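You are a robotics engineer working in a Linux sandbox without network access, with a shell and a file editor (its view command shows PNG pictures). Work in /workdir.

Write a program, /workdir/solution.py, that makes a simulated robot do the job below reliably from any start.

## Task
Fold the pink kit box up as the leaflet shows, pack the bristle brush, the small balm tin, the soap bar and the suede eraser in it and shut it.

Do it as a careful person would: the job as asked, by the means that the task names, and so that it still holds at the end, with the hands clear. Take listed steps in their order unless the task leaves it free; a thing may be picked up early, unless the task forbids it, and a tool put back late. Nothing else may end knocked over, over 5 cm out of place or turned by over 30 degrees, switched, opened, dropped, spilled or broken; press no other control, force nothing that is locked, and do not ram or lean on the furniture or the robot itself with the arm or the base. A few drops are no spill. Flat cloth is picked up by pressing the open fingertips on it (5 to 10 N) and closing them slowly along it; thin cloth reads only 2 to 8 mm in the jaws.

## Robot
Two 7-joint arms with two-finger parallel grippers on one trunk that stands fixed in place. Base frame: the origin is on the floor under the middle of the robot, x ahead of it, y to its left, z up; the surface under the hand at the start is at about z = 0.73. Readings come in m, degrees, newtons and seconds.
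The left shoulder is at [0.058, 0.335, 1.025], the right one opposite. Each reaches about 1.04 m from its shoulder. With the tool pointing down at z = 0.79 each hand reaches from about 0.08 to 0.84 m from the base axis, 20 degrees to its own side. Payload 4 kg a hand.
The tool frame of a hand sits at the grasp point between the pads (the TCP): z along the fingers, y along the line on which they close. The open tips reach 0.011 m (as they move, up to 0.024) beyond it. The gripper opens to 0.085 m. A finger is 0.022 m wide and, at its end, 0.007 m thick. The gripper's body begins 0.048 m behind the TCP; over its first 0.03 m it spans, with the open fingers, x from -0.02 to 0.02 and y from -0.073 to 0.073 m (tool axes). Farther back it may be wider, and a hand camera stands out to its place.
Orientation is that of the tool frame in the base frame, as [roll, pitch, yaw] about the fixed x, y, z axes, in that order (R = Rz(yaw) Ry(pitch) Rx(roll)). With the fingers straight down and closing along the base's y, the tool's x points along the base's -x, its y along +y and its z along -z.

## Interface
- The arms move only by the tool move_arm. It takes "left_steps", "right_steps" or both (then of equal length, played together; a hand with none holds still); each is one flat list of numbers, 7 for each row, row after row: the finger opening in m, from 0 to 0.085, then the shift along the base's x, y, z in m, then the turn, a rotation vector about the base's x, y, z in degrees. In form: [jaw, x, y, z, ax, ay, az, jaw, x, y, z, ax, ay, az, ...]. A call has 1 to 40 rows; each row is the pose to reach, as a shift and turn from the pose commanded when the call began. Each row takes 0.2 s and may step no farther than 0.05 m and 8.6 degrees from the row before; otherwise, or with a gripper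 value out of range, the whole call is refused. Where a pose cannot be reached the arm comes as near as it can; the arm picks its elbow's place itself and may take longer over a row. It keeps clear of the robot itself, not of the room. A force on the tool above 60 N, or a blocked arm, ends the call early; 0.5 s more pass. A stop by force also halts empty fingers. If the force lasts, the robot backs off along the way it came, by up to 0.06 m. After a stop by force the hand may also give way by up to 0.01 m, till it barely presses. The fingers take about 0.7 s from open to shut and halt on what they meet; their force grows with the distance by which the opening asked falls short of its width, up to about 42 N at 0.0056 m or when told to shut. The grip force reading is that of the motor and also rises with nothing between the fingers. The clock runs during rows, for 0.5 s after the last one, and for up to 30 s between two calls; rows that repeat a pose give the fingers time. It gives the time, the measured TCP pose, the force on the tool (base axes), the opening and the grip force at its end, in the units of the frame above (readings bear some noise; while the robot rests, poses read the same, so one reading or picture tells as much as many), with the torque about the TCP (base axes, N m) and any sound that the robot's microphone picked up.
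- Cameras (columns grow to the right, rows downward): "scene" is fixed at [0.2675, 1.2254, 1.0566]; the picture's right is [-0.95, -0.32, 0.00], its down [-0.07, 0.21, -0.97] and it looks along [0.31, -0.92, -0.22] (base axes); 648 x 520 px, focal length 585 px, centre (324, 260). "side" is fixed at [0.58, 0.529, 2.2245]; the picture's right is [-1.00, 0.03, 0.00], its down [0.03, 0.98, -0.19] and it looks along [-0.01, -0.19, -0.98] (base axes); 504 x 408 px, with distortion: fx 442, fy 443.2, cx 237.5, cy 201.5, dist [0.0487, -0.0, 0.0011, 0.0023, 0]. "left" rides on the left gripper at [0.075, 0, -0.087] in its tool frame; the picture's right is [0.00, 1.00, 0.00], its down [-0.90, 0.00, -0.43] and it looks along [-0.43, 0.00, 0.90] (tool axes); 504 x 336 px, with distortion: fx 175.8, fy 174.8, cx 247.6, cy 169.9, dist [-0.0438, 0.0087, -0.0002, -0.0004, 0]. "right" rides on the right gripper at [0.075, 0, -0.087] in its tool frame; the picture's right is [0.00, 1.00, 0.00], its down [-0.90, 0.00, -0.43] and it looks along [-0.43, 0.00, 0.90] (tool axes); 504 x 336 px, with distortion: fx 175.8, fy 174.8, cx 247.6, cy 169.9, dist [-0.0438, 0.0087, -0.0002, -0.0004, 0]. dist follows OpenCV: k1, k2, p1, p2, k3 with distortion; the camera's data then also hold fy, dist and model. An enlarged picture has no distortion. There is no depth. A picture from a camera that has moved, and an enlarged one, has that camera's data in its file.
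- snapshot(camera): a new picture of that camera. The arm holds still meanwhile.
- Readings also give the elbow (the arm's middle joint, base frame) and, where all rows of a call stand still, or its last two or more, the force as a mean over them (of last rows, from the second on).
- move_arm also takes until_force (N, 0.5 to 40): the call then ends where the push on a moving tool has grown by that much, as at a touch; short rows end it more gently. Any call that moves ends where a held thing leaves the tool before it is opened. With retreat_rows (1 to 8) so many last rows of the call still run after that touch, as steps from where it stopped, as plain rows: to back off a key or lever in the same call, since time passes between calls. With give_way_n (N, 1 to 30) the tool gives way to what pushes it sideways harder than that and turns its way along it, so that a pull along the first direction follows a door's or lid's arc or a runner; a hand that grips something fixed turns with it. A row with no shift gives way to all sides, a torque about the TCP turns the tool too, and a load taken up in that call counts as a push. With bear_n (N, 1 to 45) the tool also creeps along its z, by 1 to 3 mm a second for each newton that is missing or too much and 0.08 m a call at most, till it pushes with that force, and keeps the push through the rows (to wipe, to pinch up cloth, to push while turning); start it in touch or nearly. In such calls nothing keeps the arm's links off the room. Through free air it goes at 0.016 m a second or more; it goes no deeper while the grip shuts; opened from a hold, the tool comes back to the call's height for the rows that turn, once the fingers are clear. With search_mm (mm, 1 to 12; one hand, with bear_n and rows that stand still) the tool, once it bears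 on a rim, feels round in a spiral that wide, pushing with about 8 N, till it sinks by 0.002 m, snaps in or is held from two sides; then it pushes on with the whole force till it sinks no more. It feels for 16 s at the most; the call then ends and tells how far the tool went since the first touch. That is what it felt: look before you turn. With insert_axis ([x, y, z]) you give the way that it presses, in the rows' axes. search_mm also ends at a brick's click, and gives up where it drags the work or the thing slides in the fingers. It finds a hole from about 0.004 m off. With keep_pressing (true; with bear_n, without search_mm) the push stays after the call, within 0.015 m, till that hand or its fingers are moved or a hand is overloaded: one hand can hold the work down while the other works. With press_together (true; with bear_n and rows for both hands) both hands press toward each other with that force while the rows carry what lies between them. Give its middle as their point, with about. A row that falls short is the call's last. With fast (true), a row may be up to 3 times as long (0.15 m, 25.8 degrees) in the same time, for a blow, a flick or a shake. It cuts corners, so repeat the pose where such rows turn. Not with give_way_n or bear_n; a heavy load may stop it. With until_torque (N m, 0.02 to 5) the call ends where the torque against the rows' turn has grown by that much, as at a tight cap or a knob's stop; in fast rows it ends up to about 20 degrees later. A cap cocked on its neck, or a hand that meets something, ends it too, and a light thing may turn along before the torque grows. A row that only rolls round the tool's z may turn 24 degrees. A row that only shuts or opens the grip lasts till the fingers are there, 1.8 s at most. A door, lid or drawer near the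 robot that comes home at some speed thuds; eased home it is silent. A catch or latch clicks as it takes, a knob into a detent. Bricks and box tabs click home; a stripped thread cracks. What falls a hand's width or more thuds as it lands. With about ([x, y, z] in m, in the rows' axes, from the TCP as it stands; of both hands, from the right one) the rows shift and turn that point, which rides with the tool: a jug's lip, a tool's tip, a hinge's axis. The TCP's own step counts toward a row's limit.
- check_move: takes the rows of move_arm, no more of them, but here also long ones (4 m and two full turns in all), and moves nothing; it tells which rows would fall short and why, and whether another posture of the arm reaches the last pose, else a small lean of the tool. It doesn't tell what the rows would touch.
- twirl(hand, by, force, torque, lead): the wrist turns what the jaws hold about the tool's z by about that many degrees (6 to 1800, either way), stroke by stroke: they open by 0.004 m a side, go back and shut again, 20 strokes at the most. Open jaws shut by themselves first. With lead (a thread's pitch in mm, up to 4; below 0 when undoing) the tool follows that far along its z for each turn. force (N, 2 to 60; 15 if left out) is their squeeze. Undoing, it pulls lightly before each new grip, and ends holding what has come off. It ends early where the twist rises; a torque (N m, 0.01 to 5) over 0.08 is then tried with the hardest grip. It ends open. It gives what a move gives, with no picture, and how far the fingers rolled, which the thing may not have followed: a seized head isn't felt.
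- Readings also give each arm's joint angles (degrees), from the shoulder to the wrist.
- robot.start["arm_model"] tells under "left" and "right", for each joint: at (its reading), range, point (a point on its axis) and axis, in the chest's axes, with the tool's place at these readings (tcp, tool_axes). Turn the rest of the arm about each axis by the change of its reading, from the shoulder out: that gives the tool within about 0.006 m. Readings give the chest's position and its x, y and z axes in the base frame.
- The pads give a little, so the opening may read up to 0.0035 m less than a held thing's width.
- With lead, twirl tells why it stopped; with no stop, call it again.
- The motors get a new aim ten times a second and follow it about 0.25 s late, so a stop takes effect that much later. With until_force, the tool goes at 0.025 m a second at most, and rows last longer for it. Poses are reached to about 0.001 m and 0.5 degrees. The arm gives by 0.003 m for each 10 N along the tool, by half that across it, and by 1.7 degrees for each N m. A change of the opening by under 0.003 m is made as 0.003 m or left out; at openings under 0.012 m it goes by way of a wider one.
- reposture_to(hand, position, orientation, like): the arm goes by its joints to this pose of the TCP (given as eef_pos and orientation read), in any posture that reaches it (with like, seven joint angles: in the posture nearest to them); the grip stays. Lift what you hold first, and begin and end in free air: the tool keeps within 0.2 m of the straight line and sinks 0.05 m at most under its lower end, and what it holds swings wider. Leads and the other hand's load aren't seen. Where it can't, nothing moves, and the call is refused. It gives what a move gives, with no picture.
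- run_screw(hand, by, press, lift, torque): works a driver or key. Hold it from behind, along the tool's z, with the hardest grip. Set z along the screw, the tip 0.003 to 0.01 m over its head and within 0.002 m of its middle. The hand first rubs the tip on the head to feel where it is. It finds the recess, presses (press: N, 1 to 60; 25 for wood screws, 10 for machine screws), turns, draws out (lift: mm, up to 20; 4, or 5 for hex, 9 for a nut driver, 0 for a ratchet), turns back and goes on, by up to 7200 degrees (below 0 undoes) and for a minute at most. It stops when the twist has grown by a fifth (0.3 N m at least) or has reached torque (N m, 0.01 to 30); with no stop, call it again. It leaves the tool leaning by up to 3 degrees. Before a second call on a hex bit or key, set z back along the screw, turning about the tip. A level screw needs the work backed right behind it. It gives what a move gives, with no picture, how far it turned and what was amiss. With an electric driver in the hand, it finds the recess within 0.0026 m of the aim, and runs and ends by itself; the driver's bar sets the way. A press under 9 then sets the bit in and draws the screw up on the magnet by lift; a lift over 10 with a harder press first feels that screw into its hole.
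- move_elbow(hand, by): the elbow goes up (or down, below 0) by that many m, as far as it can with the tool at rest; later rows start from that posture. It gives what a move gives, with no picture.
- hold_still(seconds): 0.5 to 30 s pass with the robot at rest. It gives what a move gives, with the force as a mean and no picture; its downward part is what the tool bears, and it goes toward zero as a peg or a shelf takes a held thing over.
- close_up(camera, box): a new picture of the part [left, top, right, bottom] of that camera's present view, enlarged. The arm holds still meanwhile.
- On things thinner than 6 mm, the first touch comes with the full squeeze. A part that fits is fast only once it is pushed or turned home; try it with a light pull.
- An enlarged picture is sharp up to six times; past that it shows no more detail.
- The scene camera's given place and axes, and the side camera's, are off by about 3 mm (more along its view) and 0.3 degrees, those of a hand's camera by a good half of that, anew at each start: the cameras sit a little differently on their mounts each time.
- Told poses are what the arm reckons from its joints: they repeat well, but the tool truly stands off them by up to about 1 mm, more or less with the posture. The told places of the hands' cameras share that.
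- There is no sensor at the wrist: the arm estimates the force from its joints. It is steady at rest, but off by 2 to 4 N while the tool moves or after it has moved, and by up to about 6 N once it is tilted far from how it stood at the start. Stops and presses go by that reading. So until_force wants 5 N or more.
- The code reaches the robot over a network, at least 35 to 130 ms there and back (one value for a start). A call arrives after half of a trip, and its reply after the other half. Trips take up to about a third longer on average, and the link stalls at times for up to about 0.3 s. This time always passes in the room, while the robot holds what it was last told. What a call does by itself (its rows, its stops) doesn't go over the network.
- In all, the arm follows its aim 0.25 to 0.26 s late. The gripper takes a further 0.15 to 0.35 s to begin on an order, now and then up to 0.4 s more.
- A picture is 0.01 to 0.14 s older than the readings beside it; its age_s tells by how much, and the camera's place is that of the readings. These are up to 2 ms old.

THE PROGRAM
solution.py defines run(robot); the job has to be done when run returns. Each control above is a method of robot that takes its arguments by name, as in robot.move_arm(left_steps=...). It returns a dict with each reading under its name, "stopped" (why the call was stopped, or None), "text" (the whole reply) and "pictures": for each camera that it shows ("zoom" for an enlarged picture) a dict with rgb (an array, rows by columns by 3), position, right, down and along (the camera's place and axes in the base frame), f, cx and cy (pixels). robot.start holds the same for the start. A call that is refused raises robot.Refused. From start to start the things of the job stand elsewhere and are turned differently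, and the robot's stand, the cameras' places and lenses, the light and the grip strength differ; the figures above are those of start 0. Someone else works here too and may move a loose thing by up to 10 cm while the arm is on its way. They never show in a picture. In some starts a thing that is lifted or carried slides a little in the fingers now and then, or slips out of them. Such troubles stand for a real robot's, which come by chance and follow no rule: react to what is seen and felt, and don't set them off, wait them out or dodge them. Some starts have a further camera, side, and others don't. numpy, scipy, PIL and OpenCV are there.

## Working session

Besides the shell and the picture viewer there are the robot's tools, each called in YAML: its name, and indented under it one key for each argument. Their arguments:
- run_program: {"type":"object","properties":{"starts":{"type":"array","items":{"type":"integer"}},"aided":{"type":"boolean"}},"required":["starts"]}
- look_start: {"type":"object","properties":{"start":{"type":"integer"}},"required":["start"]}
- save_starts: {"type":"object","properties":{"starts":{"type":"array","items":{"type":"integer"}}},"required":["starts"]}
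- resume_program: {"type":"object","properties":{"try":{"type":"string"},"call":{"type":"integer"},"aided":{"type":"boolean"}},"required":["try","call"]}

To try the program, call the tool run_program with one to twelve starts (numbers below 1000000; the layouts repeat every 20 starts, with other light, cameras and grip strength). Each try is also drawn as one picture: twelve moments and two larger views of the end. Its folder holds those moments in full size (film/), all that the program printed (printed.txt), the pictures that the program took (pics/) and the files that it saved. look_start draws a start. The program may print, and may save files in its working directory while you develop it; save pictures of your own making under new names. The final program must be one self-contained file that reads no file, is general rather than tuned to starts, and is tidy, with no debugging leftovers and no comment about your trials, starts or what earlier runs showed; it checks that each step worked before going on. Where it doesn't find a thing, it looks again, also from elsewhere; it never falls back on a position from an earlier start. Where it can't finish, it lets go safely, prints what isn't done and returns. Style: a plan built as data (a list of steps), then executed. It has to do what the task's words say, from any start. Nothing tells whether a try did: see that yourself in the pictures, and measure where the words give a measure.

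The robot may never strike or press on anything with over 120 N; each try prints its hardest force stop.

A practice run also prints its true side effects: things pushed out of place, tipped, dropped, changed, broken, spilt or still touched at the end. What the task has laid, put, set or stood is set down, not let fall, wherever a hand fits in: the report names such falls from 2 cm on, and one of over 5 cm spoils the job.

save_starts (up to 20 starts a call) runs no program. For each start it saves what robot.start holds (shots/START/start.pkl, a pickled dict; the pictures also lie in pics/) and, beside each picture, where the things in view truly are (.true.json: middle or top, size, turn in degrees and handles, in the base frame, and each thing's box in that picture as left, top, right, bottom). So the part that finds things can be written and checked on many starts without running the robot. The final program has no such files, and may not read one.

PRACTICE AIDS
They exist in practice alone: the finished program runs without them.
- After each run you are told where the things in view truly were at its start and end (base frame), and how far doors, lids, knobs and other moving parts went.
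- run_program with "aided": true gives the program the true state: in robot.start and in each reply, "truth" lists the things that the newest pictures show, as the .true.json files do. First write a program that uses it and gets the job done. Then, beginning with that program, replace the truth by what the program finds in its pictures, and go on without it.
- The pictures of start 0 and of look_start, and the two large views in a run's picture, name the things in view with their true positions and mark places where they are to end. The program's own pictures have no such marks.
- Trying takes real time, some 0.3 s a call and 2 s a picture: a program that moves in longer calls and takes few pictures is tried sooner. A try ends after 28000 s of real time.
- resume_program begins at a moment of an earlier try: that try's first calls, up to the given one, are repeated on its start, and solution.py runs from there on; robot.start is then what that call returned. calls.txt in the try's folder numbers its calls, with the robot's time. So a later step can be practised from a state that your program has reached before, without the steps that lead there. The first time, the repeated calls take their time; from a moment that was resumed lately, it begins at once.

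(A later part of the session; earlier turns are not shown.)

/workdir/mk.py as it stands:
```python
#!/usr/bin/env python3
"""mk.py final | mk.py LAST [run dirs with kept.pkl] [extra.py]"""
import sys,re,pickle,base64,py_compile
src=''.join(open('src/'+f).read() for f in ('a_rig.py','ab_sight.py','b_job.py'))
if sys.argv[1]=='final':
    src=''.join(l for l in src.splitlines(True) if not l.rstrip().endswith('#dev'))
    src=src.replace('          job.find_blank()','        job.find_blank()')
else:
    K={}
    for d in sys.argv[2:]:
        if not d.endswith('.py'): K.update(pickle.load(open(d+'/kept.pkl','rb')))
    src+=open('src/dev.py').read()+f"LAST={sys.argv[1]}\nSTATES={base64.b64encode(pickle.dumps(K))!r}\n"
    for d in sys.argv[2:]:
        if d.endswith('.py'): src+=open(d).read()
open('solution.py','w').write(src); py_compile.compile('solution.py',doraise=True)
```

```bash
cd /workdir && sed -n 420,710p src/b_job.py
```

```text
        way_up = self.tip_back(OTHER[hand], hold)
        self.flip(hand, hand + " wing", vec(0.2, SIGN[hand] * 0.087), 90 * SIGN[hand], 0.041, hold, 98)
        self.go(hand, [at_height(self.arms.aim[hand], 0.2)])
        self.go(OTHER[hand], way_up, step=0.02)

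    def fold_flap(self):
        """Crease the flap right over, so that it springs back to square."""
        hold = self.lid_holder(0.17)
        way_up = self.tip_back("right", hold)
        self.flip("left", "flap", vec(0.27, 0), 0, FLAP, hold, 186)
        self.go("left", [at_height(self.arms.aim["left"], 0.2)])
        self.go("right", way_up, step=0.02)

    # ---- packing

    def look_inside(self, names):
        """Note which of these goods lie in their places, clear of where the lid's wings come down."""
        box, (hand, away) = self.box, self.packer(self.box.place[1])
        self.travel({hand: box.pose((-0.075, 0, 0.13), 0), **away}, 0.16)
        views = [self.view(hand, self.table[hand]), *self.views]

        def in_place(name):
            found = [self.sight.find(view, name, box.point(0, 0, CARD), 0.1) for view in views]
            log(name, [(f'{f.fault:.2f}', round(f.length * 1000), ((box.local(*f.place) - GOODS[name].spot) * 1000).round()) if f is not UNSEEN else None for f in found], name in TRUTH and ((box.local(*TRUTH[name]['centre'][:2]) - GOODS[name].spot) * 1000).round())  #dev
            if found[0].fault < 2 * FLAT and abs(box.local(*found[0].place)[1]) + found[0].length / 2 > 0.083:
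                return False
            return any(lies(name, seen) and np.all(abs(box.local(*seen.place) - GOODS[name].spot) < 0.012)
                       for seen in found)

        self.packed = [name for name in names if in_place(name)]

    def packer(self, y):
        """The hand that packs a good which lies at this y, and a travel goal that keeps the other hand away."""
        hand = "left" if max(self.box.place[1], y) > 0.23 else "right"
        if hand == "left":
            return hand, {"right": self.box.pose((0.05, -0.6, 0.25), -90)}
        return hand, {"left": self.box.pose((0.05, 0.25, 0.25), 90)}

    def floor(self, place):
        """The highest point that a good at this place may stand on."""
        return vec(*place, TABLE + (CARD if np.all(abs(self.box.local(*place)) < (HALF_X, HALF_Y)) else BOARD))

    def sightings(self, name):
        """Look for a good beside the box and in it, from one place after another. Doubtful sightings come last."""
        doubtful = []
        for x, y, heading in LOOKOUTS:
            q = self.box.pose((x, y, 0.15), heading)
            hand, away = self.packer(q[1])
            self.travel({hand: q, **away}, 0.16)
            seen = self.sight.find(self.view(hand, self.table[hand]), name, vec(*q[:2], TABLE + BOARD), 0.22)
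            record(self, 'seek', name, seen)  #dev
            if seen.fault < FLAT:
                yield seen
            elif seen is not UNSEEN and np.all(abs(self.box.local(*seen.place) - NEARBY[0]) < NEARBY[1]):
                doubtful.append(seen)
        yield from sorted(doubtful, key=lambda seen: seen.fault)

    def follow(self, name, seen):
        """Hover over a good till it is seen to stay under the hand.

        Returns the hand, the sighting and the outlines of the other goods, or None if the good is not there.
        """
        hand, away = self.packer(seen.place[1])
        for _ in range(4):
            heading, floor, seen = 0 if is_round(name) else along(seen.yaw), self.floor(seen.place), UNSEEN
            for back in (0, 0.075):  # a highlight may hide its colour from one place
                spot = floor + (*(-back * toward(heading)), 0.1)
                self.travel({hand: pose(spot, heading, jaw=0.085), **away}, 0.1)
                view = self.view(hand, self.table[hand])
                seen = surest([seen, self.sight.find(view, name, floor, 0.14)])
                record(self, 'hover', name, seen)  #dev
                if seen.fault < FLAT:
                    break
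            if seen is UNSEEN or np.linalg.norm(seen.place - floor[:2]) > (0.14 if seen.fault < FLAT else 0.06):
                return None
            if np.linalg.norm(seen.place - floor[:2]) < 0.008:
                others = [patch for other in GOODS if other != name
                          for patch in self.sight.outlines(view, other, floor, 0.16)]
                return hand, seen, np.concatenate([np.empty((0, 2)), *others])
        return None

    def approach(self, name, seen, others):
        """The heading and the opening with which the fingers best pass the box's walls and the other goods."""
        width = GOODS[name].size[1]
        walls = np.array([self.box.point(x, y, 0)[:2] for x, y in WALLS])

        def room(heading):
            jaw = width + (0.024, 0.012, 0.008)[self.attempt % 3]
            for points, half_width, thickness in ((others, 0.013, 0.009), (walls, 0.021, 0.02)):
                ahead, aside = abs((points - seen.place) @ turn((0, 0, 1), heading)[:2, :2]).T
                jaw = np.min(2 * (aside[ahead < half_width] - thickness), initial=jaw)
            return jaw

        if is_round(name):
            headings = [self.box.place[2] - a for a in (0, 30, -30, 60, 90, 120)]
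        else:
            headings = [along(seen.yaw + a) for a in ((0, 90) if seen.length < 1.5 * width else (0,))]
        heading = max(headings, key=room)
        log('   approach', name, [(round(h), round(room(h) * 1000)) for h in headings])  #dev
        return heading, max(room(heading), width + 0.008)

    def grip(self, hand, name, seen, heading, jaw):
        """Feel down to what the good stands on and close the fingers on it, whichever way up it lies."""
        arms, floor = self.arms, self.floor(seen.place)
        self.go(hand, [pose(floor + (0, 0, z), heading, jaw=jaw) for z in (0.1, 0.065 if seen.fault < FLAT else 0.1)])
        self.go(hand, [pose(vec(*seen.place, TABLE - 0.003), heading, jaw=jaw)], step=0.005, until_force=6)
        height = arms.measured(hand)[2] - TABLE - tip_reach(jaw)
        show(self, f'touch {height*1000:.1f}', hand)  #dev
        if height > (BOARD + 0.005 if lies(name, seen) else 0.035):
            raise Failed(f"a finger met something at the {name}")
        for width in GOODS[name].size[1:]:
            q = pose(vec(*seen.place, TABLE + height + 0.003), heading, jaw=width)
            self.go(hand, [q] + [opened(q, width - SQUEEZE)] * 3)
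            show(self, f'grip {name} w={arms.width(hand)*1000:.1f} g={arms.state[hand+"_grip_force"]}', hand)  #dev
            if arms.holds(hand):
                break
        if not arms.holds(hand) or abs(arms.width(hand) - width) > 0.005:
            raise Failed(f"the {name} is not in the fingers")
        self.load = hand

    def carry(self, hand, spot, heading, others, height):
        """Take what the hand holds to a spot and set it down. Where the way is free, it stays low up to the wall."""
        box, q = self.box, self.arms.aim[hand]
        width, start = q[6] + SQUEEZE, box.local(*q[:2])
        over = lambda x, y, z: opened(box.pose((x, y, z), heading, jaw=width), q[6])
        path, lane = [at_height(q, height + tip_reach(width))], -0.16 - 0.02 * abs(cos(heading))
        if start[1] < lane:
            corners = [start, (start[0], lane), (spot[0], lane)]
            track = [box.point(x, y, 0)[:2] for x, y in np.linspace(corners[:2], corners[1:], 20).reshape(-1, 2)]
            low = 0.019 if cdist(track, others).min(initial=1) > 0.046 else 0.046
            log('   carry', low, round(cdist(track, others).min(initial=1) * 1000))  #dev
            path = [at_height(q, low + tip_reach(width)), over(*corners[1], low), over(*corners[2], low),
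                    over(*corners[2], height)]
        self.go(hand, path + [over(*spot, height)], step=0.045)
        self.go(hand, [over(*spot, 0.002)], step=0.005, until_force=6)
        show(self, 'down', hand)  #dev
        self.load, q = None, opened(self.arms.aim[hand], width + 0.009)
        self.go(hand, [q, q, q, at_height(q, 0.12)])

    def pack_one(self, name):
        found = next(filter(None, (self.follow(name, seen) for seen in self.sightings(name))), None)
        if not found:
            raise Failed(f"the {name} is nowhere to be seen")
        hand, seen, others = found
        self.grip(hand, name, seen, *self.approach(name, seen, others))
        if lies(name, seen):
            return self.carry(hand, GOODS[name].spot, GOODS[name].heading, others, 0.07)
        self.carry(hand, (0.02, -0.16), 0, others, 0.085)
        self.travel({hand: self.box.pose((0.07, -0.16, 0.042), 0)}, 0.1)
        self.go(hand, [self.box.pose((0.01, -0.16, 0.042), 0)], step=0.012)
        raise Failed("it stood on end, too tall for the box, and has been laid down")

    def pack(self, *names):
        """Pack those of these goods that are not in place. One that slips is taken up again, wherever it fell."""
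        for name in [name for name in names if name not in self.packed]:
            try:
                self.pack_one(name)
            except Failed as reason:
                print(f"pack the {name}: {reason}")
                self.back_off()
                self.look({})
                self.pack_one(name)

    # ---- shutting

    def straddle(self, hand, lid, depth, lift=0.0):
        """One fingertip lies on the lid, the other beside its wing, `depth` inside the wing's upright place."""
        s, jaw, slope = SIGN[hand], 0.066, 90 - lid
        ahead = np.interp(lid, (41, 62), (0.08, 0.094))
        x, z = HALF_X - ahead, 0.05 + (ahead * sin(slope) + CARD / 2) / cos(slope)
        return self.box.pose((x + 0.011, s * (0.0885 - depth), z - jaw * sin(35) + lift), 0, (0, 35 * s), jaw,
                             (0, -s * jaw / 2, 0))

    def shoehorn(self, x, z):
        lean = (-23, -np.clip(100 * (self.box.place[1] - 0.13), 0, 14))
        return self.box.pose((x, -0.04, z), 180, lean, spot=(-0.011, 0, 0))

    def hold_front(self):
        """Lay the right fingers on the front wall: they hold the tray and lead the lid's flap in like a shoehorn."""
        self.travel({"right": self.shoehorn(-0.095, 0.067)})
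        self.go("right", [self.shoehorn(-0.059, 0.067)], step=0.02)
        self.press("right", self.shoehorn(-0.059, 0.061), 15)
        show(self, 'guide', 'right')  #dev

    def lower_lid(self):
        """Swing the lid over; both hands then squeeze its wings in and lower them between the sides."""
        box = self.box
        self.hold_front()
        self.travel({"left": self.behind_lid(min(28, box.angle["back wall"])) + vec(0.008, 0, 0, 0, 0, 0, 0)}, 0.22)
        self.go("left", [self.behind_lid(a) for a in (32, 40, 50, 60, 70, 80, 90)]
                + [self.behind_lid(90, a) for a in (10, 20, 30, 38, 44, 41)], step=0.025)
        show(self, 'up', 'both')  #dev
        self.let_go("right")
        self.go("right", [box.pose((-0.1, -0.16, 0.1), 90, (-10, -25)), self.straddle("right", 41, -0.075, 0.01),
                          self.straddle("right", 41, -0.035, 0.006), self.straddle("right", 41, -0.035)])
        self.go("left", [raised(self.arms.aim["left"], 0.02), self.straddle("left", 41, -0.035, 0.04),
                         self.straddle("left", 41, -0.035)])
        for stage in ((41, 0), (41, 0.006), (48, 0.006), (54, 0.006), (54, -0.015), (54, -0.015, 0.04)):
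            self.move({hand: [self.straddle(hand, *stage)] for hand in HANDS}, step=0.01)
            show(self, f'straddle {stage}', 'both')  #dev

    def shut_lid(self):
        """Push the lid down, its flap sliding along the right fingers into the box, and press it home."""
        on_lid = lambda a: self.behind_lid(90, a, 0.095)
        self.hold_front()
        self.travel({"left": on_lid(55)}, 0.16)
        for a in (64, 69, 74, 79):
            if self.go("left", [on_lid(a)], step=0.015, until_force=15):
                break
            show(self, f'lid {a}', 'both')  #dev
        self.go("right", [self.shoehorn(-0.085, 0.07), self.box.pose((-0.11, -0.1, 0.1), 180, (-5, -15))])
        for a in (84, 88, 92, 95):
            if self.go("left", [on_lid(a)], step=0.015, until_force=15):
                break
        show(self, f'lid {a}', 'left')  #dev
        self.let_go("left", 0.1)


# ---------------------------------------------------------------- the plan

# Afterwards the card has to rest at `folds`, {panel: (least, usual, most angle)}, and `goods` have to lie in the box.
Step = namedtuple("Step", "what action arguments folds goods", defaults=((), {}, ()))
LEANING, SQUARE, EAR, WING, TUCKED = (48, 70, 100), (80, 89, 100), (80, 90, 112), (33, 46, 75), (42, 87, 120)
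OPEN = {"back wall": (14, 29, 60), "lid": (-15, 8, 30)}
SHUT = {"back wall": (84, 90, 100), "lid": (86, 92, 105), "flap": (65, 91, 125)}

PLAN = [
    *[Step(f"raise the {hand} side", Job.raise_side, (hand,), {f"{hand} side": LEANING}) for hand in HANDS[::-1]],
    *[Step(f"fold the {hand} ears in", Job.fold_ears, (hand,),
           {f"{hand} front ear": EAR, f"{hand} back ear": EAR, f"{hand} side": LEANING}) for hand in HANDS[::-1]],
    Step("lift the front wall", Job.lift_front, (), {"front wall": (20, 35, 95), "inner wall": (-5, 22, 70)}),
    Step("roll the front wall over the ears and lock it", Job.lock_front, (),
         {"front wall": SQUARE, "wall top": (65, 90, 115), "inner wall": (65, 90, 115),
          "left side": SQUARE, "right side": SQUARE}),
    Step("draw the tray near", Job.draw_near),
    Step("tuck the back ears in", Job.tuck_back_ears, (), {"left back ear": EAR, "right back ear": EAR}),
    Step("lift the lid's far edge", Job.lift_lid_edge, (), {"flap": (17, 27, 70)}),
    Step("raise the back wall", Job.raise_back, (), {**OPEN, "back wall": (22, 31, 60), "flap": (-10, 12, 60)}),
    *[Step(f"fold the lid's {hand} wing", Job.fold_wing, (hand,), {f"{hand} wing": WING, **OPEN})
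      for hand in HANDS[::-1]],
    Step("fold the lid's flap", Job.fold_flap, (), {"flap": (78, 91, 115), **OPEN}),
    *[Step(f"pack the {name}", Job.pack, [*GOODS][:n], {}, [*GOODS][:n]) for n, name in enumerate(GOODS, 1)],
    Step("lower the lid with its wings inside", Job.lower_lid, (),
         {"back wall": (72, 85, 100), "lid": (50, 64, 100), "left wing": TUCKED, "right wing": TUCKED}),
    Step("shut the lid with its flap tucked in", Job.shut_lid, (), SHUT),
    Step("press the front wall home", Job.press_home, (), {"front wall": SQUARE, **SHUT}),
]
ATTEMPTS = 4


def carry_out(job, step):
    """Do a step and look at the outcome; do it again till the outcome is right."""
    for job.attempt in range(ATTEMPTS):
        try:
            step.action(job, *step.arguments)
        except Failed as reason:
            print(f"{step.what}: {reason}")
            job.back_off()
        job.look({name: usual for name, (_, usual, _) in step.folds.items()})
        record(job, step.action.__name__, *step.arguments[-1:])  #dev
        if step.goods:
            job.look_inside(step.goods)
        amiss = [f"the {name} stands at {job.box.angle[name]:.0f} degrees"
                 for name, (least, _, most) in step.folds.items() if not least <= job.box.angle[name] <= most]
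        amiss += [f"the {name} is not in its place" for name in step.goods if name not in job.packed]
        if not amiss:
            return
        print(f"{step.what}: {', '.join(amiss)}")
    raise Failed(", ".join(amiss))


def run(robot):
    job, left = Job(robot), list(PLAN)
    try:
        left = begin(job, left)  #dev
        if job.box is None:  #dev
          job.find_blank()
        record(job, 'flat'); keep(job, left)  #dev
        while left:
            carry_out(job, left[0])
            left.pop(0)
            if keep(job, left): return  #dev
        print("The box is folded, packed and shut.")
    except (Failed, robot.Refused) as reason:
        job.back_off()
        print(f"Stopped: {reason}. Not done: {'; '.join(step.what for step in left)}.")
```

```bash
cd /workdir && cat src/ab_sight.py; cat src/dev.py; cat sl.sh lg.sh
```

```text
# ---------------------------------------------------------------- the things

TABLE, BOARD, CARD = 0.73, 0.009, 0.003
HALF_X, HALF_Y, WALL, LID, FLAP = 0.0765, 0.0915, 0.0495, 0.144, 0.0405

# size: length, width and height; patch: the coloured part of the top; spot, heading: how it goes into the box
Good = namedtuple("Good", "size patch spot heading")
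GOODS = {
    "bristle brush": Good((0.082, 0.028, 0.021), (0.082, 0.029), (0.031, 0.033), -90),
    "small balm tin": Good((0.05, 0.05, 0.018), (0.041, 0.04), (-0.024, 0.038), 0),
    "soap bar": Good((0.062, 0.04, 0.018), (0.063, 0.041), (-0.021, -0.04), -90),
    "suede eraser": Good((0.054, 0.028, 0.017), (0.055, 0.029), (0.032, -0.047), -90),
}


def is_round(name):
    return GOODS[name].size[0] == GOODS[name].size[1]


def mirrored(half):
    return half + [(x, -y) for x, y in half[::-1]]


def cut_blank():
    """{panel: (parent, outline)}, drawn in mm with x toward the lid. Each outline closes along its crease."""
    panels = {
        "base": (None, mirrored([(-76.5, 91.5), (76.5, 91.5)])),
        "front wall": ("base", mirrored([(-76.5, 93), (-125, 93)])),
        "wall top": ("front wall", mirrored([(-125, 90), (-132, 90)])),
        "inner wall": ("wall top", mirrored([(-132, 89), (-179.5, 86), (-179.5, 67), (-182.5, 65), (-182.5, 35),
                                             (-179.5, 33)])),
        "back wall": ("base", mirrored([(76.5, 92), (126, 92)])),
        "lid": ("back wall", mirrored([(126, 87), (270, 87)])),
        "flap": ("lid", mirrored([(270, 82), (310, 70.5)])),
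    }
    for hand, s in SIGN.items():
        for name, parent, outline in (
            ("side", "base", [(-73.5, 91.5), (-73.5, 140.5), (73.5, 140.5), (73.5, 91.5)]),
            ("front ear", hand + " side", [(-73.5, 94.5), (-132.5, 94.5), (-132.5, 129), (-113, 139), (-73.5, 139)]),
            ("back ear", hand + " side", [(73.5, 94), (130.5, 94), (130.5, 129), (110, 139), (73.5, 139)]),
            ("wing", "lid", [(130, 87), (140, 104), (157, 118), (178, 128), (246.5, 128), (263, 87)]),
        ):
            panels[f"{hand} {name}"] = (parent, [(x, s * y) for x, y in outline])
    return {name: (parent, np.c_[np.array(outline) / 1000, np.full(len(outline), CARD / 2)])
            for name, (parent, outline) in panels.items()}


PANELS = cut_blank()
FOLDS = [name for name in PANELS if name != "base"]
CREASES = {("front wall", 2), ("wall top", 2), ("back wall", 2), ("lid", 1), ("lid", 2), ("lid", 3),
           *((hand + " side", edge) for hand in HANDS for edge in (1, 3))}
CORNERS = np.array(mirrored([(-0.069, 0.09), (0.072, 0.09)]))
WALLS = np.linspace(CORNERS, np.roll(CORNERS, 1, axis=0), 40).reshape(-1, 2)
SLOT = np.array([(-72.5, 32, 3), (-68, 32, 3), (-68, 68, 3), (-72.5, 68, 3)]) / 1000


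class Box:
    """Where the blank lies (x, y, yaw) and how far each of its panels is folded."""

    def __init__(self, place, angle=None):
        self.place = vec(*place)
        self.angle = dict.fromkeys(FOLDS, 0.0) if angle is None else dict(angle)
        self.axes = turn((0, 0, 1), self.place[2])

    def point(self, x, y, z):
        return vec(*self.place[:2], TABLE) + self.axes @ vec(x, y, z)

    def local(self, x, y):
        return (vec(x, y) - self.place[:2]) @ self.axes[:2, :2]

    def pose(self, point, heading, lean=(0, 0), jaw=0.0, spot=(0, 0, 0)):
        """A hand's pose, given in the box's axes."""
        return pose(self.point(*point), heading + self.place[2], self.axes[:2, :2] @ lean, jaw, spot)

    def shapes(self):
        """{panel: (outline, normal)} and the outlines of the slots, in the base frame."""
        frames = {"base": (self.axes, self.point(0, 0, 0))}
        for name in FOLDS:
            parent, outline = PANELS[name]
            axes, origin = frames[parent]
            crease = outline[-1] - outline[0]
            crease *= np.sign(np.cross(crease, outline[1] - outline[0])[2]) / np.linalg.norm(crease)
            folded = axes @ turn(crease, self.angle[name])
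            frames[name] = folded, origin + (axes - folded) @ outline[0]
        panels = {name: (PANELS[name][1] @ axes.T + origin, axes[:, 2]) for name, (axes, origin) in frames.items()}
        return panels, [SLOT * (1, s, 1) @ self.axes.T + self.point(0, 0, 0) for s in (1, -1)]


# ---------------------------------------------------------------- sight

# Colours are the pinkness and the warmth of log RGB, as against the table; shade hardly changes them.
COLOUR_AXES = np.float32([(1, -1.7, 0.7), (0.5, 0.5, -1)])
COLOUR_SPREAD = np.float32([0.05, 0.09])
COLOURS = {"table": (0, 0), "board": (-0.02, 0.33), "card": (0.37, 0.18), "bristle brush": (0.15, 0.29),
           "small balm tin": (-0.26, 0.08), "soap bar": (-0.27, 0.66), "suede eraser": (0.09, -0.31)}
CUT_EDGE = 100
# fault: how much a patch differs in size from the top of the good that lies flat
Seen = namedtuple("Seen", "fault place yaw length")
FLAT, UNSEEN = 0.35, Seen(1.5, None, 0, 0)
# What the gripper hides from its own camera, as (down, right) over the focal length
SHUT_FINGERS = mirrored([(0.06, 0.11), (0.28, 0.18), (0.29, 0.47), (1.2, 1.8)])
OPEN_FINGERS = mirrored([(0.58, 0.25), (0.08, 0.27), (0.08, 0.52), (0.38, 0.78), (0.66, 1.6), (1.8, 1.8)])


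def surest(sightings):
    return min(sightings, key=lambda seen: seen.fault)


class View:
    """A picture of a hand's camera, freed of distortion. `table` is the table's colour, if it is known."""

    def __init__(self, hand, picture, table=None, fingers=SHUT_FINGERS):
        self.hand = hand
        self.origin = vec(*picture["position"])
        self.axes = np.c_[picture["right"], picture["down"], picture["along"]]
        self.focal = vec(picture["f"], picture.get("fy", picture["f"]))
        self.centre = vec(picture["cx"], picture["cy"])
        lens = np.array([[self.focal[0], 0, self.centre[0]], [0, self.focal[1], self.centre[1]], [0, 0, 1]])
        rgb = cv2.undistort(picture["rgb"].astype(np.float32), lens, vec(*picture.get("dist", [0] * 5)))
        self.size = rgb.shape[1::-1]
        light = cv2.GaussianBlur(rgb.sum(2), (0, 0), 2)
        self.light = light / np.percentile(light, 80)
        self.lit = np.clip(self.light * 6 - 0.7, 0, 1)
        self.free = cv2.fillPoly(np.ones_like(light), [np.int32(np.fliplr(fingers) * self.focal + self.centre)], 0)
        self.trust = self.lit * self.free
        colour = np.log(cv2.GaussianBlur(rgb, (0, 0), 0.6) + 4) @ COLOUR_AXES.T
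        self.table = np.median(colour[self.trust > 0.9], axis=0) if table is None else table
        self.colour = colour - self.table
        self.pink = np.clip((self.colour[..., 0] - 0.04) / 0.32, 0, 1)

    def pixels(self, points, mount):
        """Where points fall in the picture; `mount` corrects the camera's place (mm) and axes (degrees)."""
        seen = ((points - self.origin) @ self.axes - mount[:3] / 1000) @ turn(mount[3:], 1)
        return seen[..., :2] / np.maximum(seen[..., 2:], 0.01) * self.focal + self.centre

    def draw(self, shapes, mount):
        """The pink that the blank would show: its faces count fully, its cut edges little."""
        panels, slots = shapes
        canvas = np.zeros((self.size[1] * 3, self.size[0] * 3), np.uint8)
        fine = lambda points: np.int32((self.pixels(np.array(points), mount) * 3 + 1) * 16)
        nearness = lambda middle: 3 * middle[2] - np.linalg.norm(middle - self.origin)
        for name in sorted(panels, key=lambda name: nearness(panels[name][0].mean(0))):
            outline, normal = panels[name]
            up = normal * CARD / 2 * np.sign((self.origin - outline[0]) @ normal)
            face, back = fine([outline + up, outline - up])
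            for edge in range(len(face)):
                cut = edge > 0 and name != "base" and (name, edge) not in CREASES
                band = np.array([face[edge - 1], face[edge], back[edge], back[edge - 1]])
                cv2.fillConvexPoly(canvas, band, CUT_EDGE if cut else 255, shift=4)
            cv2.fillPoly(canvas, [face], 255, shift=4)
            if name == "base":
                cv2.fillPoly(canvas, fine(slots), CUT_EDGE, shift=4)
        drawn = cv2.resize(canvas, self.size, interpolation=cv2.INTER_AREA).astype(np.float32) / 255
        return cv2.GaussianBlur(drawn, (0, 0), 1.2) ** 2

    def misfit(self, shapes, mount, blur):
        gap, stride = (self.draw(shapes, mount) - self.pink) * self.trust, max(1, int(blur))
        return cv2.GaussianBlur(gap, (0, 0), blur)[::stride, ::stride].ravel() * stride

    def likeness(self, name):
        """For each pixel, how likely it shows this thing. Very dark pixels count only if they are green."""
        seen = np.maximum(self.colour, (-0.3, -1))
        odds = {kind: np.exp(-np.sum(((seen - colour) / COLOUR_SPREAD) ** 2, axis=2) / 2)
                for kind, colour in COLOURS.items()}
        return odds[name] / (sum(odds.values()) + np.exp(-12)) * np.maximum(self.lit, seen[..., 0] < -0.2)

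    def from_above(self, image, middle, radius, mount):
        """An image of this view, laid on the level of `middle` with a pixel for each mm, and each pixel's (x, y)."""
        span = np.arange(-radius, radius, 0.001)
        grid = np.dstack([*np.meshgrid(span, span), np.zeros((len(span),) * 2)]) + middle
        return cv2.remap(np.float32(image), np.float32(self.pixels(grid, mount)), None, cv2.INTER_LINEAR), grid[..., :2]

    def patches(self, image, *area):
        """Outlines (x, y) of the patches where an image of this view is high."""
        image, places = self.from_above(image * self.free, *area)
        mask = np.uint8(image > 0.5)
        for operation, size in ((cv2.MORPH_CLOSE, 5), (cv2.MORPH_OPEN, 7)):
            mask = cv2.morphologyEx(mask, operation, cv2.getStructuringElement(cv2.MORPH_ELLIPSE, (size, size)))
        outlines = cv2.findContours(mask, cv2.RETR_EXTERNAL, cv2.CHAIN_APPROX_NONE)[0]
        return [np.float32(places[outline[:, 0, 1], outline[:, 0, 0]]) for outline in outlines]

    def disc(self, diameter, *area):
        """The middle of the best round edge of that diameter, light or dark, and the share of it that shows."""
        image, places = self.from_above(np.dstack([np.log(self.light + 0.05), self.free]), *area)
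        slope = np.gradient(image[..., 0], axis=1) + 1j * np.gradient(image[..., 0], axis=0)
        edges = slope ** 2 / (abs(slope) ** 2 + 1e-4) * (image[..., 1] > 0.99)
        spokes = np.add.outer(1j * np.arange(-40, 41), np.arange(-40, 41))
        ring = np.exp(-((abs(spokes) - diameter * 500) / 1.5) ** 2)
        share = fftconvolve(edges, ring / ring.sum() * np.exp(-2j * np.angle(spokes)), "same").real
        return places.reshape(-1, 2)[share.argmax()], share.max()


def descend(misfit, start, spread, step, blurs):
    """Gauss-Newton on pictures, from blurred to sharp. Each value is drawn to its start, by its spread."""
    values = start.copy()
    for blur in blurs:
        steps = step * max(1, blur / 2)
        for _ in range(6):
            now = misfit(values, blur)
            slope = np.array([(misfit(values + d, blur) - misfit(values - d, blur)) / (2 * d.sum())
                              for d in np.diag(steps)])
            weighed = slope / (1 + (now / max(1, int(blur)) / 0.4) ** 2)
            change = np.linalg.solve(weighed @ slope.T + np.diag(spread ** -2.0),
                                     weighed @ now + (values - start) / spread ** 2)
            values -= change
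            if np.all(abs(change) < 0.15 * steps):
                break
    return values


class Sight:
    """Finds the box, by matching its folded outline, and the goods, by colour, in the hands' pictures."""

    SPREAD, STEP = (0.05, 0.05, 10), (0.001, 0.001, 0.3)

    def __init__(self):
        self.mounts = dict.fromkeys(HANDS, np.zeros(6))

    def misfit(self, views, box, blur, mounts=None):
        shapes = box.shapes()
        return np.concatenate([view.misfit(shapes, (mounts or self.mounts)[view.hand], blur) for view in views])

    def cost(self, views, box):
        return np.sum(self.misfit(views, box, 1.5) ** 2)

    def matches(self, views, box):
        """Whether the pink in and around the box's outline is mostly what the box explains."""
        shared = either = 0
        for view in views:
            drawn = view.draw(box.shapes(), self.mounts[view.hand])
            near = view.trust * cv2.dilate(drawn, np.ones((21, 21)))
            shared += np.sum(near * np.minimum(drawn, view.pink))
            either += np.sum(near * np.maximum(drawn, view.pink))
        self.share = shared / (either + 1), shared  #dev
        return shared > max(0.65 * either, 2000)

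    def fit(self, views, box, blurs, folds=()):
        """The box nearby, with these folds free, that matches the pictures best."""
        build = lambda values: Box(values[:3], {**box.angle, **dict(zip(folds, values[3:]))})
        return build(descend(lambda values, blur: self.misfit(views, build(values), blur),
                             np.r_[box.place, [box.angle[name] for name in folds]],
                             np.r_[self.SPREAD, [8] * len(folds)], np.r_[self.STEP, [1.5] * len(folds)], blurs))

    def search(self, views, box):
        """The box at the largest pink patch, wherever that lies."""
        found = [box]
        middle = np.mean([outline.mean(0) for outline, _ in Box((0, 0, 0), box.angle).shapes()[0].values()], axis=0)
        for view in views:
            patches = view.patches(view.pink * view.lit, box.point(0.05, 0, CARD), 0.4, self.mounts[view.hand])
            for patch in sorted(patches, key=cv2.contourArea)[-1:]:
                for yaw in (0, 90, 180, -90):
                    place = (*(patch.mean(0) - (turn((0, 0, 1), yaw) @ middle)[:2]), yaw)
                    found.append(self.fit(views, Box(place, box.angle), (16, 8, 3)))
        return min(found, key=lambda box: self.cost(views, box))

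    def calibrate(self, views, box):
        """From views with each hand turned two ways, learn how the cameras sit. Returns the box."""
        mounts = lambda values: dict(zip(HANDS, values[3:].reshape(2, 6)))
        values = descend(lambda values, blur: self.misfit(views, Box(values[:3], box.angle), blur, mounts(values)),
                         np.r_[box.place, np.zeros(12)], np.r_[self.SPREAD, np.tile(np.repeat((1.5, 0.2), 3), 2)],
                         np.r_[self.STEP, np.tile(np.repeat((1, 0.2), 3), 2)], (3, 1.5, 0.7))
        self.mounts = mounts(values)
        return Box(values[:3], box.angle)

    def track(self, views, box, expected):
        """The box after a step that should have brought some folds to the expected angles."""
        found = []
        for angle in ({**box.angle, **expected}, box.angle):
            guess = self.fit(views, Box(box.place, angle), (8, 3))
            for name in [*expected] * min(2, len(expected)):
                trials = [Box(guess.place, {**guess.angle, name: a}) for a in (angle[name], *range(0, 121, 6))]
                guess = min(trials, key=lambda trial: self.cost(views, trial)
                            + 0.3 * abs(trial.angle[name] - angle[name]))
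            found.append(self.fit(views, guess, (3, 1.5, 0.7), [*expected]))
            if all(abs(found[0].angle[name] - expected[name]) < 10 for name in expected):
                break
        return min(found, key=lambda box: self.cost(views, box))

    def outlines(self, view, name, middle, radius):
        """The patches of a good's colour, if it stands on the level of `middle` and within `radius` of it."""
        return view.patches(view.likeness(name), middle + (0, 0, GOODS[name].size[2]), radius, self.mounts[view.hand])

    def find(self, view, name, middle, radius):
        """The patch that is most like the good. The tin may also lie on its lid and show a disc of bare metal."""
        good, found = GOODS[name], [UNSEEN]
        for patch in self.outlines(view, name, middle, radius):
            centre, sides, yaw = cv2.minAreaRect(patch * 1000)
            fault = np.sum(abs(np.log((vec(max(sides), min(sides)) + 1) / 1000 / good.patch)))
            found.append(Seen(fault, vec(*centre) / 1000, yaw + 90 * (sides[1] > sides[0]), max(sides) / 1000))
        if is_round(name) and surest(found).fault > FLAT:
            place, share = view.disc(0.92 * good.size[0], middle + (0, 0, good.size[2]), radius, self.mounts[view.hand])
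            if share > 0.72:
                found.append(Seen(1.2 - share, place, 0, good.size[0]))
        return surest(found)

# ---------------------------------------------------------------- development helpers
import time, pickle, base64, builtins
np.set_printoptions(precision=1, suppress=True, linewidth=200)
SHORT={'left side':'sL','right side':'sR','left front ear':'feL','right front ear':'feR','left back ear':'beL','right back ear':'beR','front wall':'fw','wall top':'top','inner wall':'in','back wall':'bw','lid':'lid','left wing':'wL','right wing':'wR','flap':'flap'}
TRUTH={}
LOG=open('log.txt','w')
def log(*a): builtins.print(*a,file=LOG,flush=True)
def print(*a): builtins.print(*a); log('   PRINT',*a)
_call=Arms.call
NCALL=[0]; PICS={}; JM={h:(999,0,0) for h in HANDS}
def note(r):
    if r.get('truth'): TRUTH['fresh']=set()
    for t in r.get('truth') or []:
        n=t['name'].replace('pink kit box ','').replace('lid wing','wing').replace('lid flap','flap'); n=SHORT.get(n,n); TRUTH[n]=t; TRUTH['fresh'].add(n)
def call(self,name,**a):
    r=_call(self,name,**a); old=TRUTH.get('fresh',set()); note(r); NCALL[0]+=1
    for h in HANDS:
        j=self.state[h+'_joint angles']; JM[h]=(min(JM[h][0],j[5]),max(JM[h][1],abs(j[6])),max(JM[h][2],abs(j[4])))
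    if name=='snapshot':
        PICS[a['camera']]=r['pictures'][a['camera']]
        if TRUTH: TRUTH['fresh']|=old
    if r.get('stopped') and 'as much as was asked' not in r['stopped']: log('   STOP',NCALL[0],r['stopped'].replace('stopped in ','')[:90])
    for l in r['text'].split('\n'):
        if name=='move_arm' and l.strip() and not re.match(r'time|left_|right_|chest|left joints|right joints|stopped in|stops so|truth',l): log('   NOTE',NCALL[0],l.replace('approached as far as the arm can','')[:160])
    return r
Arms.call=call
def show(job,tag,hand=None,quiet=False):
    a=job.arms; o=f"[{NCALL[0]}] {tag}: "
    if TRUTH and not quiet:
        b=TRUTH['pink kit box']; hide=('feL','feR','sL','sR','fw','in') if TRUTH.get('fw',{}).get('now',0)>85 and TRUTH.get('wR',{}).get('now',0)>20 else [k for k in ('feL','feR','beL','beR') if 83<TRUTH.get(k,{}).get('now',0)<94]
        o+=' '.join(f"{k}{'' if k in TRUTH['fresh'] else '?'}={TRUTH[k]['now']:.0f}" for k in SHORT.values() if k in TRUTH and abs(TRUTH[k]['now'])>1.4 and k not in hide)
        o+=f" box {b['centre'][0]*1000:.0f},{b['centre'][1]*1000:.0f},{b['yaw']+90:.0f}"+(f" tilt {b['tilt']}" if b['tilt'] else '')
    for h in ([hand] if hand in HANDS else HANDS if hand else []):
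        o+=f" |{h[0]} z{(a.measured(h)[2]-TABLE-tip_reach(a.width(h)))*1000:.0f} e"+','.join(f"{v:.0f}" for v in (a.measured(h)-a.aim[h])[:3]*1000)+' F'+','.join(f"{v:.0f}" for v in a.force(h))
    if tag in ('guide',): o+=' J '+' '.join(h[0]+','.join(f"{a.state[h+'_joint angles'][k]:.0f}" for k in (2,4,5,6)) for h in HANDS)
    log(o)
def true_place():
    b=TRUTH['pink kit box']; F=TRUTH['fresh']; P=[(0,0)]; Q=[b['centre'][:2]]
    flat=lambda *ks: all(k in TRUTH and abs(TRUTH[k]['now'])<2.5 for k in ks)
    for k,p,ok in (('sL',(0,.0915),1),('sR',(0,-.0915),1),('fw',(-.0765,0),1),('bw',(.0765,0),1),('lid',(.126,0),flat('bw')),('flap',(.27,0),flat('bw','lid'))):
        if ok and k in F: P.append(p); Q.append(TRUTH[k]['pivot'][:2])
    for k in ('lid','flap'):
        if k in F and 'bw' in F and 'lid' in F and not flat('bw'):
            w,l=TRUTH['bw']['now'],TRUTH['lid']['now']
            P.append((.0765+.0495*cos(w)+(.144*cos(w+l) if k=='flap' else 0),0)); Q.append(TRUTH[k]['pivot'][:2])
    P,Q=np.array(P),np.array(Q); p,q=P-P.mean(0),Q-Q.mean(0)
    S=(p*p).sum(); y0=b['yaw']+90
    yaw=np.degrees(np.arctan2((p[:,0]*q[:,1]-p[:,1]*q[:,0]).sum(),(p*q).sum())) if S>0.004 else y0
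    w=S/(np.degrees(.0003)**2); yaw=(yaw*w+y0/.09)/(w+1/.09)
    return np.r_[Q.mean(0)-turn((0,0,1),yaw)[:2,:2]@P.mean(0),yaw]
NREC=[0]; LASTANG={}
def record(job,tag,*more):
    NREC[0]+=1; b=job.box; aided='pink kit box' in TRUTH
    pickle.dump(dict(pics=dict(PICS),truth=dict(TRUTH),place=true_place() if aided else b.place,est=(b.place,b.angle),mounts=job.sight.mounts,table=job.table,more=[tuple(m) if isinstance(m,Seen) else m for m in more]),open(f'rec_{NREC[0]:02d}_{tag}.pkl','wb')); PICS.clear()
    if tag in ('seek','hover'):
        n,p=more; o='none' if p is UNSEEN else f'{p.place*1000} yaw {p.yaw:.0f} len {p.length*1000:.0f} f{p.fault:.2f}'
        if p is not UNSEEN and n in TRUTH: o+=f" err {(p.place-TRUTH[n]['centre'][:2])*1000} {(p.yaw-TRUTH[n]['yaw']+90)%180-90:.0f}"
        return log(f'[{NCALL[0]}] {tag} {n}',o)
    o=f"[{NCALL[0]}] == {tag} {' '.join(more)} t={job.arms.state['time']:.0f} {b.place*(1000,1000,1)} m{job.sight.share[0]:.2f} "
    o+=' '.join(f"{SHORT[k]}={v:.0f}"+(f"/{TRUTH[SHORT[k]]['now']:.0f}" if SHORT[k] in TRUTH else '') for k,v in b.angle.items() if v!=LASTANG.get(k,0)); LASTANG.update(b.angle)
    if 'leaflet' in TRUTH['fresh'] if aided else 0: o+=f" LEAF {TRUTH['leaflet']['centre'][:2]}"
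    if aided: o+=f" err {(b.place-true_place())*(1000,1000,1)}"
    o+=' J '+' '.join(h[0]+','.join(f'{v:.0f}' for v in JM[h]) for h in HANDS); JM.update({h:(999,0,0) for h in HANDS})
    log(o)
KEPT={}
def keep(job,left):
    KEPT[(round(job.arms.state['time'],1),round(job.arms.state['left_eef_pos'][1],2))]=dict(call=NCALL[0],left=len(left),place=job.box.place,angle=job.box.angle,mounts=job.sight.mounts,table=job.table,aim=dict(job.arms.aim),packed=list(job.packed))
    pickle.dump(KEPT,open('kept.pkl','wb'))
    return len(PLAN)-len(left)>=LAST
_init=Arms.__init__
def init(self,robot):
    robot.start.setdefault('arm_model',{'left':{'axis':[[0,0,-1]]*7},'right':{'axis':[[0,0,1]]*7}}); note(robot.start); _init(self,robot)
Arms.__init__=init
def begin(job,left):
    st=job.arms.state
    if st['time']<0.1: return left
    K=pickle.loads(base64.b64decode(STATES))
    k=K[min(K,key=lambda k:abs(k[0]-st['time'])+50*abs(k[1]-st['left_eef_pos'][1]))]
    job.box=Box(k['place'],k['angle']); job.sight.mounts=k['mounts']; job.table=k['table']; job.packed=k.get('packed',[]); LASTANG.update(k['angle'])
    exact=min(abs(k_[0]-st['time']) for k_ in K if K[k_] is k)<0.5; left=left[len(left)-k['left']:]
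    job.arms.aim=k['aim'] if exact else {h:np.r_[job.arms.measured(h,k['aim'][h][3])[:6],k['aim'][h][6]] for h in HANDS}
    job.look({} if exact else {n:u for n,(_,u,_) in left[0].folds.items()}); return left
#!/bin/bash
sed 's/sL=8. sR=8. //; s/fw?*=[0-9]* //; s/top?*=[0-9]* //; s/in?*=9. //; s/be[LR]?*=9. //g' runs/$1/log.txt | grep -v 'NOTE.*heard' | grep -E "${2:-.}" | cut -c1-${3:-165}
#!/bin/bash
# usage: lg.sh run start [grep pattern]
d=$(ls -d runs/*$1_start$2 | tail -1); echo "== $d"; grep -E "${3:-.}" $d/log.txt | cut -c1-${4:-150}
```

```bash
cd /workdir && ./mk.py final && awk 'length>120 {print FILENAME": "FNR": "length}' solution.py; wc -l solution.py; grep -n -E "show\(|log\(|record\(|TRUTH|#dev|truth" solution.py; tail -25 solution.py; cp solution.py v/solution_085.py
```

```text
1132 solution.py
300:        colour = np.log(cv2.GaussianBlur(rgb, (0, 0), 0.6) + 4) @ COLOUR_AXES.T
358:        image, places = self.from_above(np.dstack([np.log(self.light + 0.05), self.free]), *area)
461:            fault = np.sum(abs(np.log((vec(max(sides), min(sides)) + 1) / 1000 / good.patch)))
            print(f"{step.what}: {reason}")
            job.back_off()
        job.look({name: usual for name, (_, usual, _) in step.folds.items()})
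        if step.goods:
            job.look_inside(step.goods)
        amiss = [f"the {name} stands at {job.box.angle[name]:.0f} degrees"
                 for name, (least, _, most) in step.folds.items() if not least <= job.box.angle[name] <= most]
        amiss += [f"the {name} is not in its place" for name in step.goods if name not in job.packed]
        if not amiss:
            return
        print(f"{step.what}: {', '.join(amiss)}")
    raise Failed(", ".join(amiss))


def run(robot):
    job, left = Job(robot), list(PLAN)
    try:
        job.find_blank()
        while left:
            carry_out(job, left[0])
            left.pop(0)
        print("The box is folded, packed and shut.")
    except (Failed, robot.Refused) as reason:
        job.back_off()
        print(f"Stopped: {reason}. Not done: {'; '.join(step.what for step in left)}.")
```

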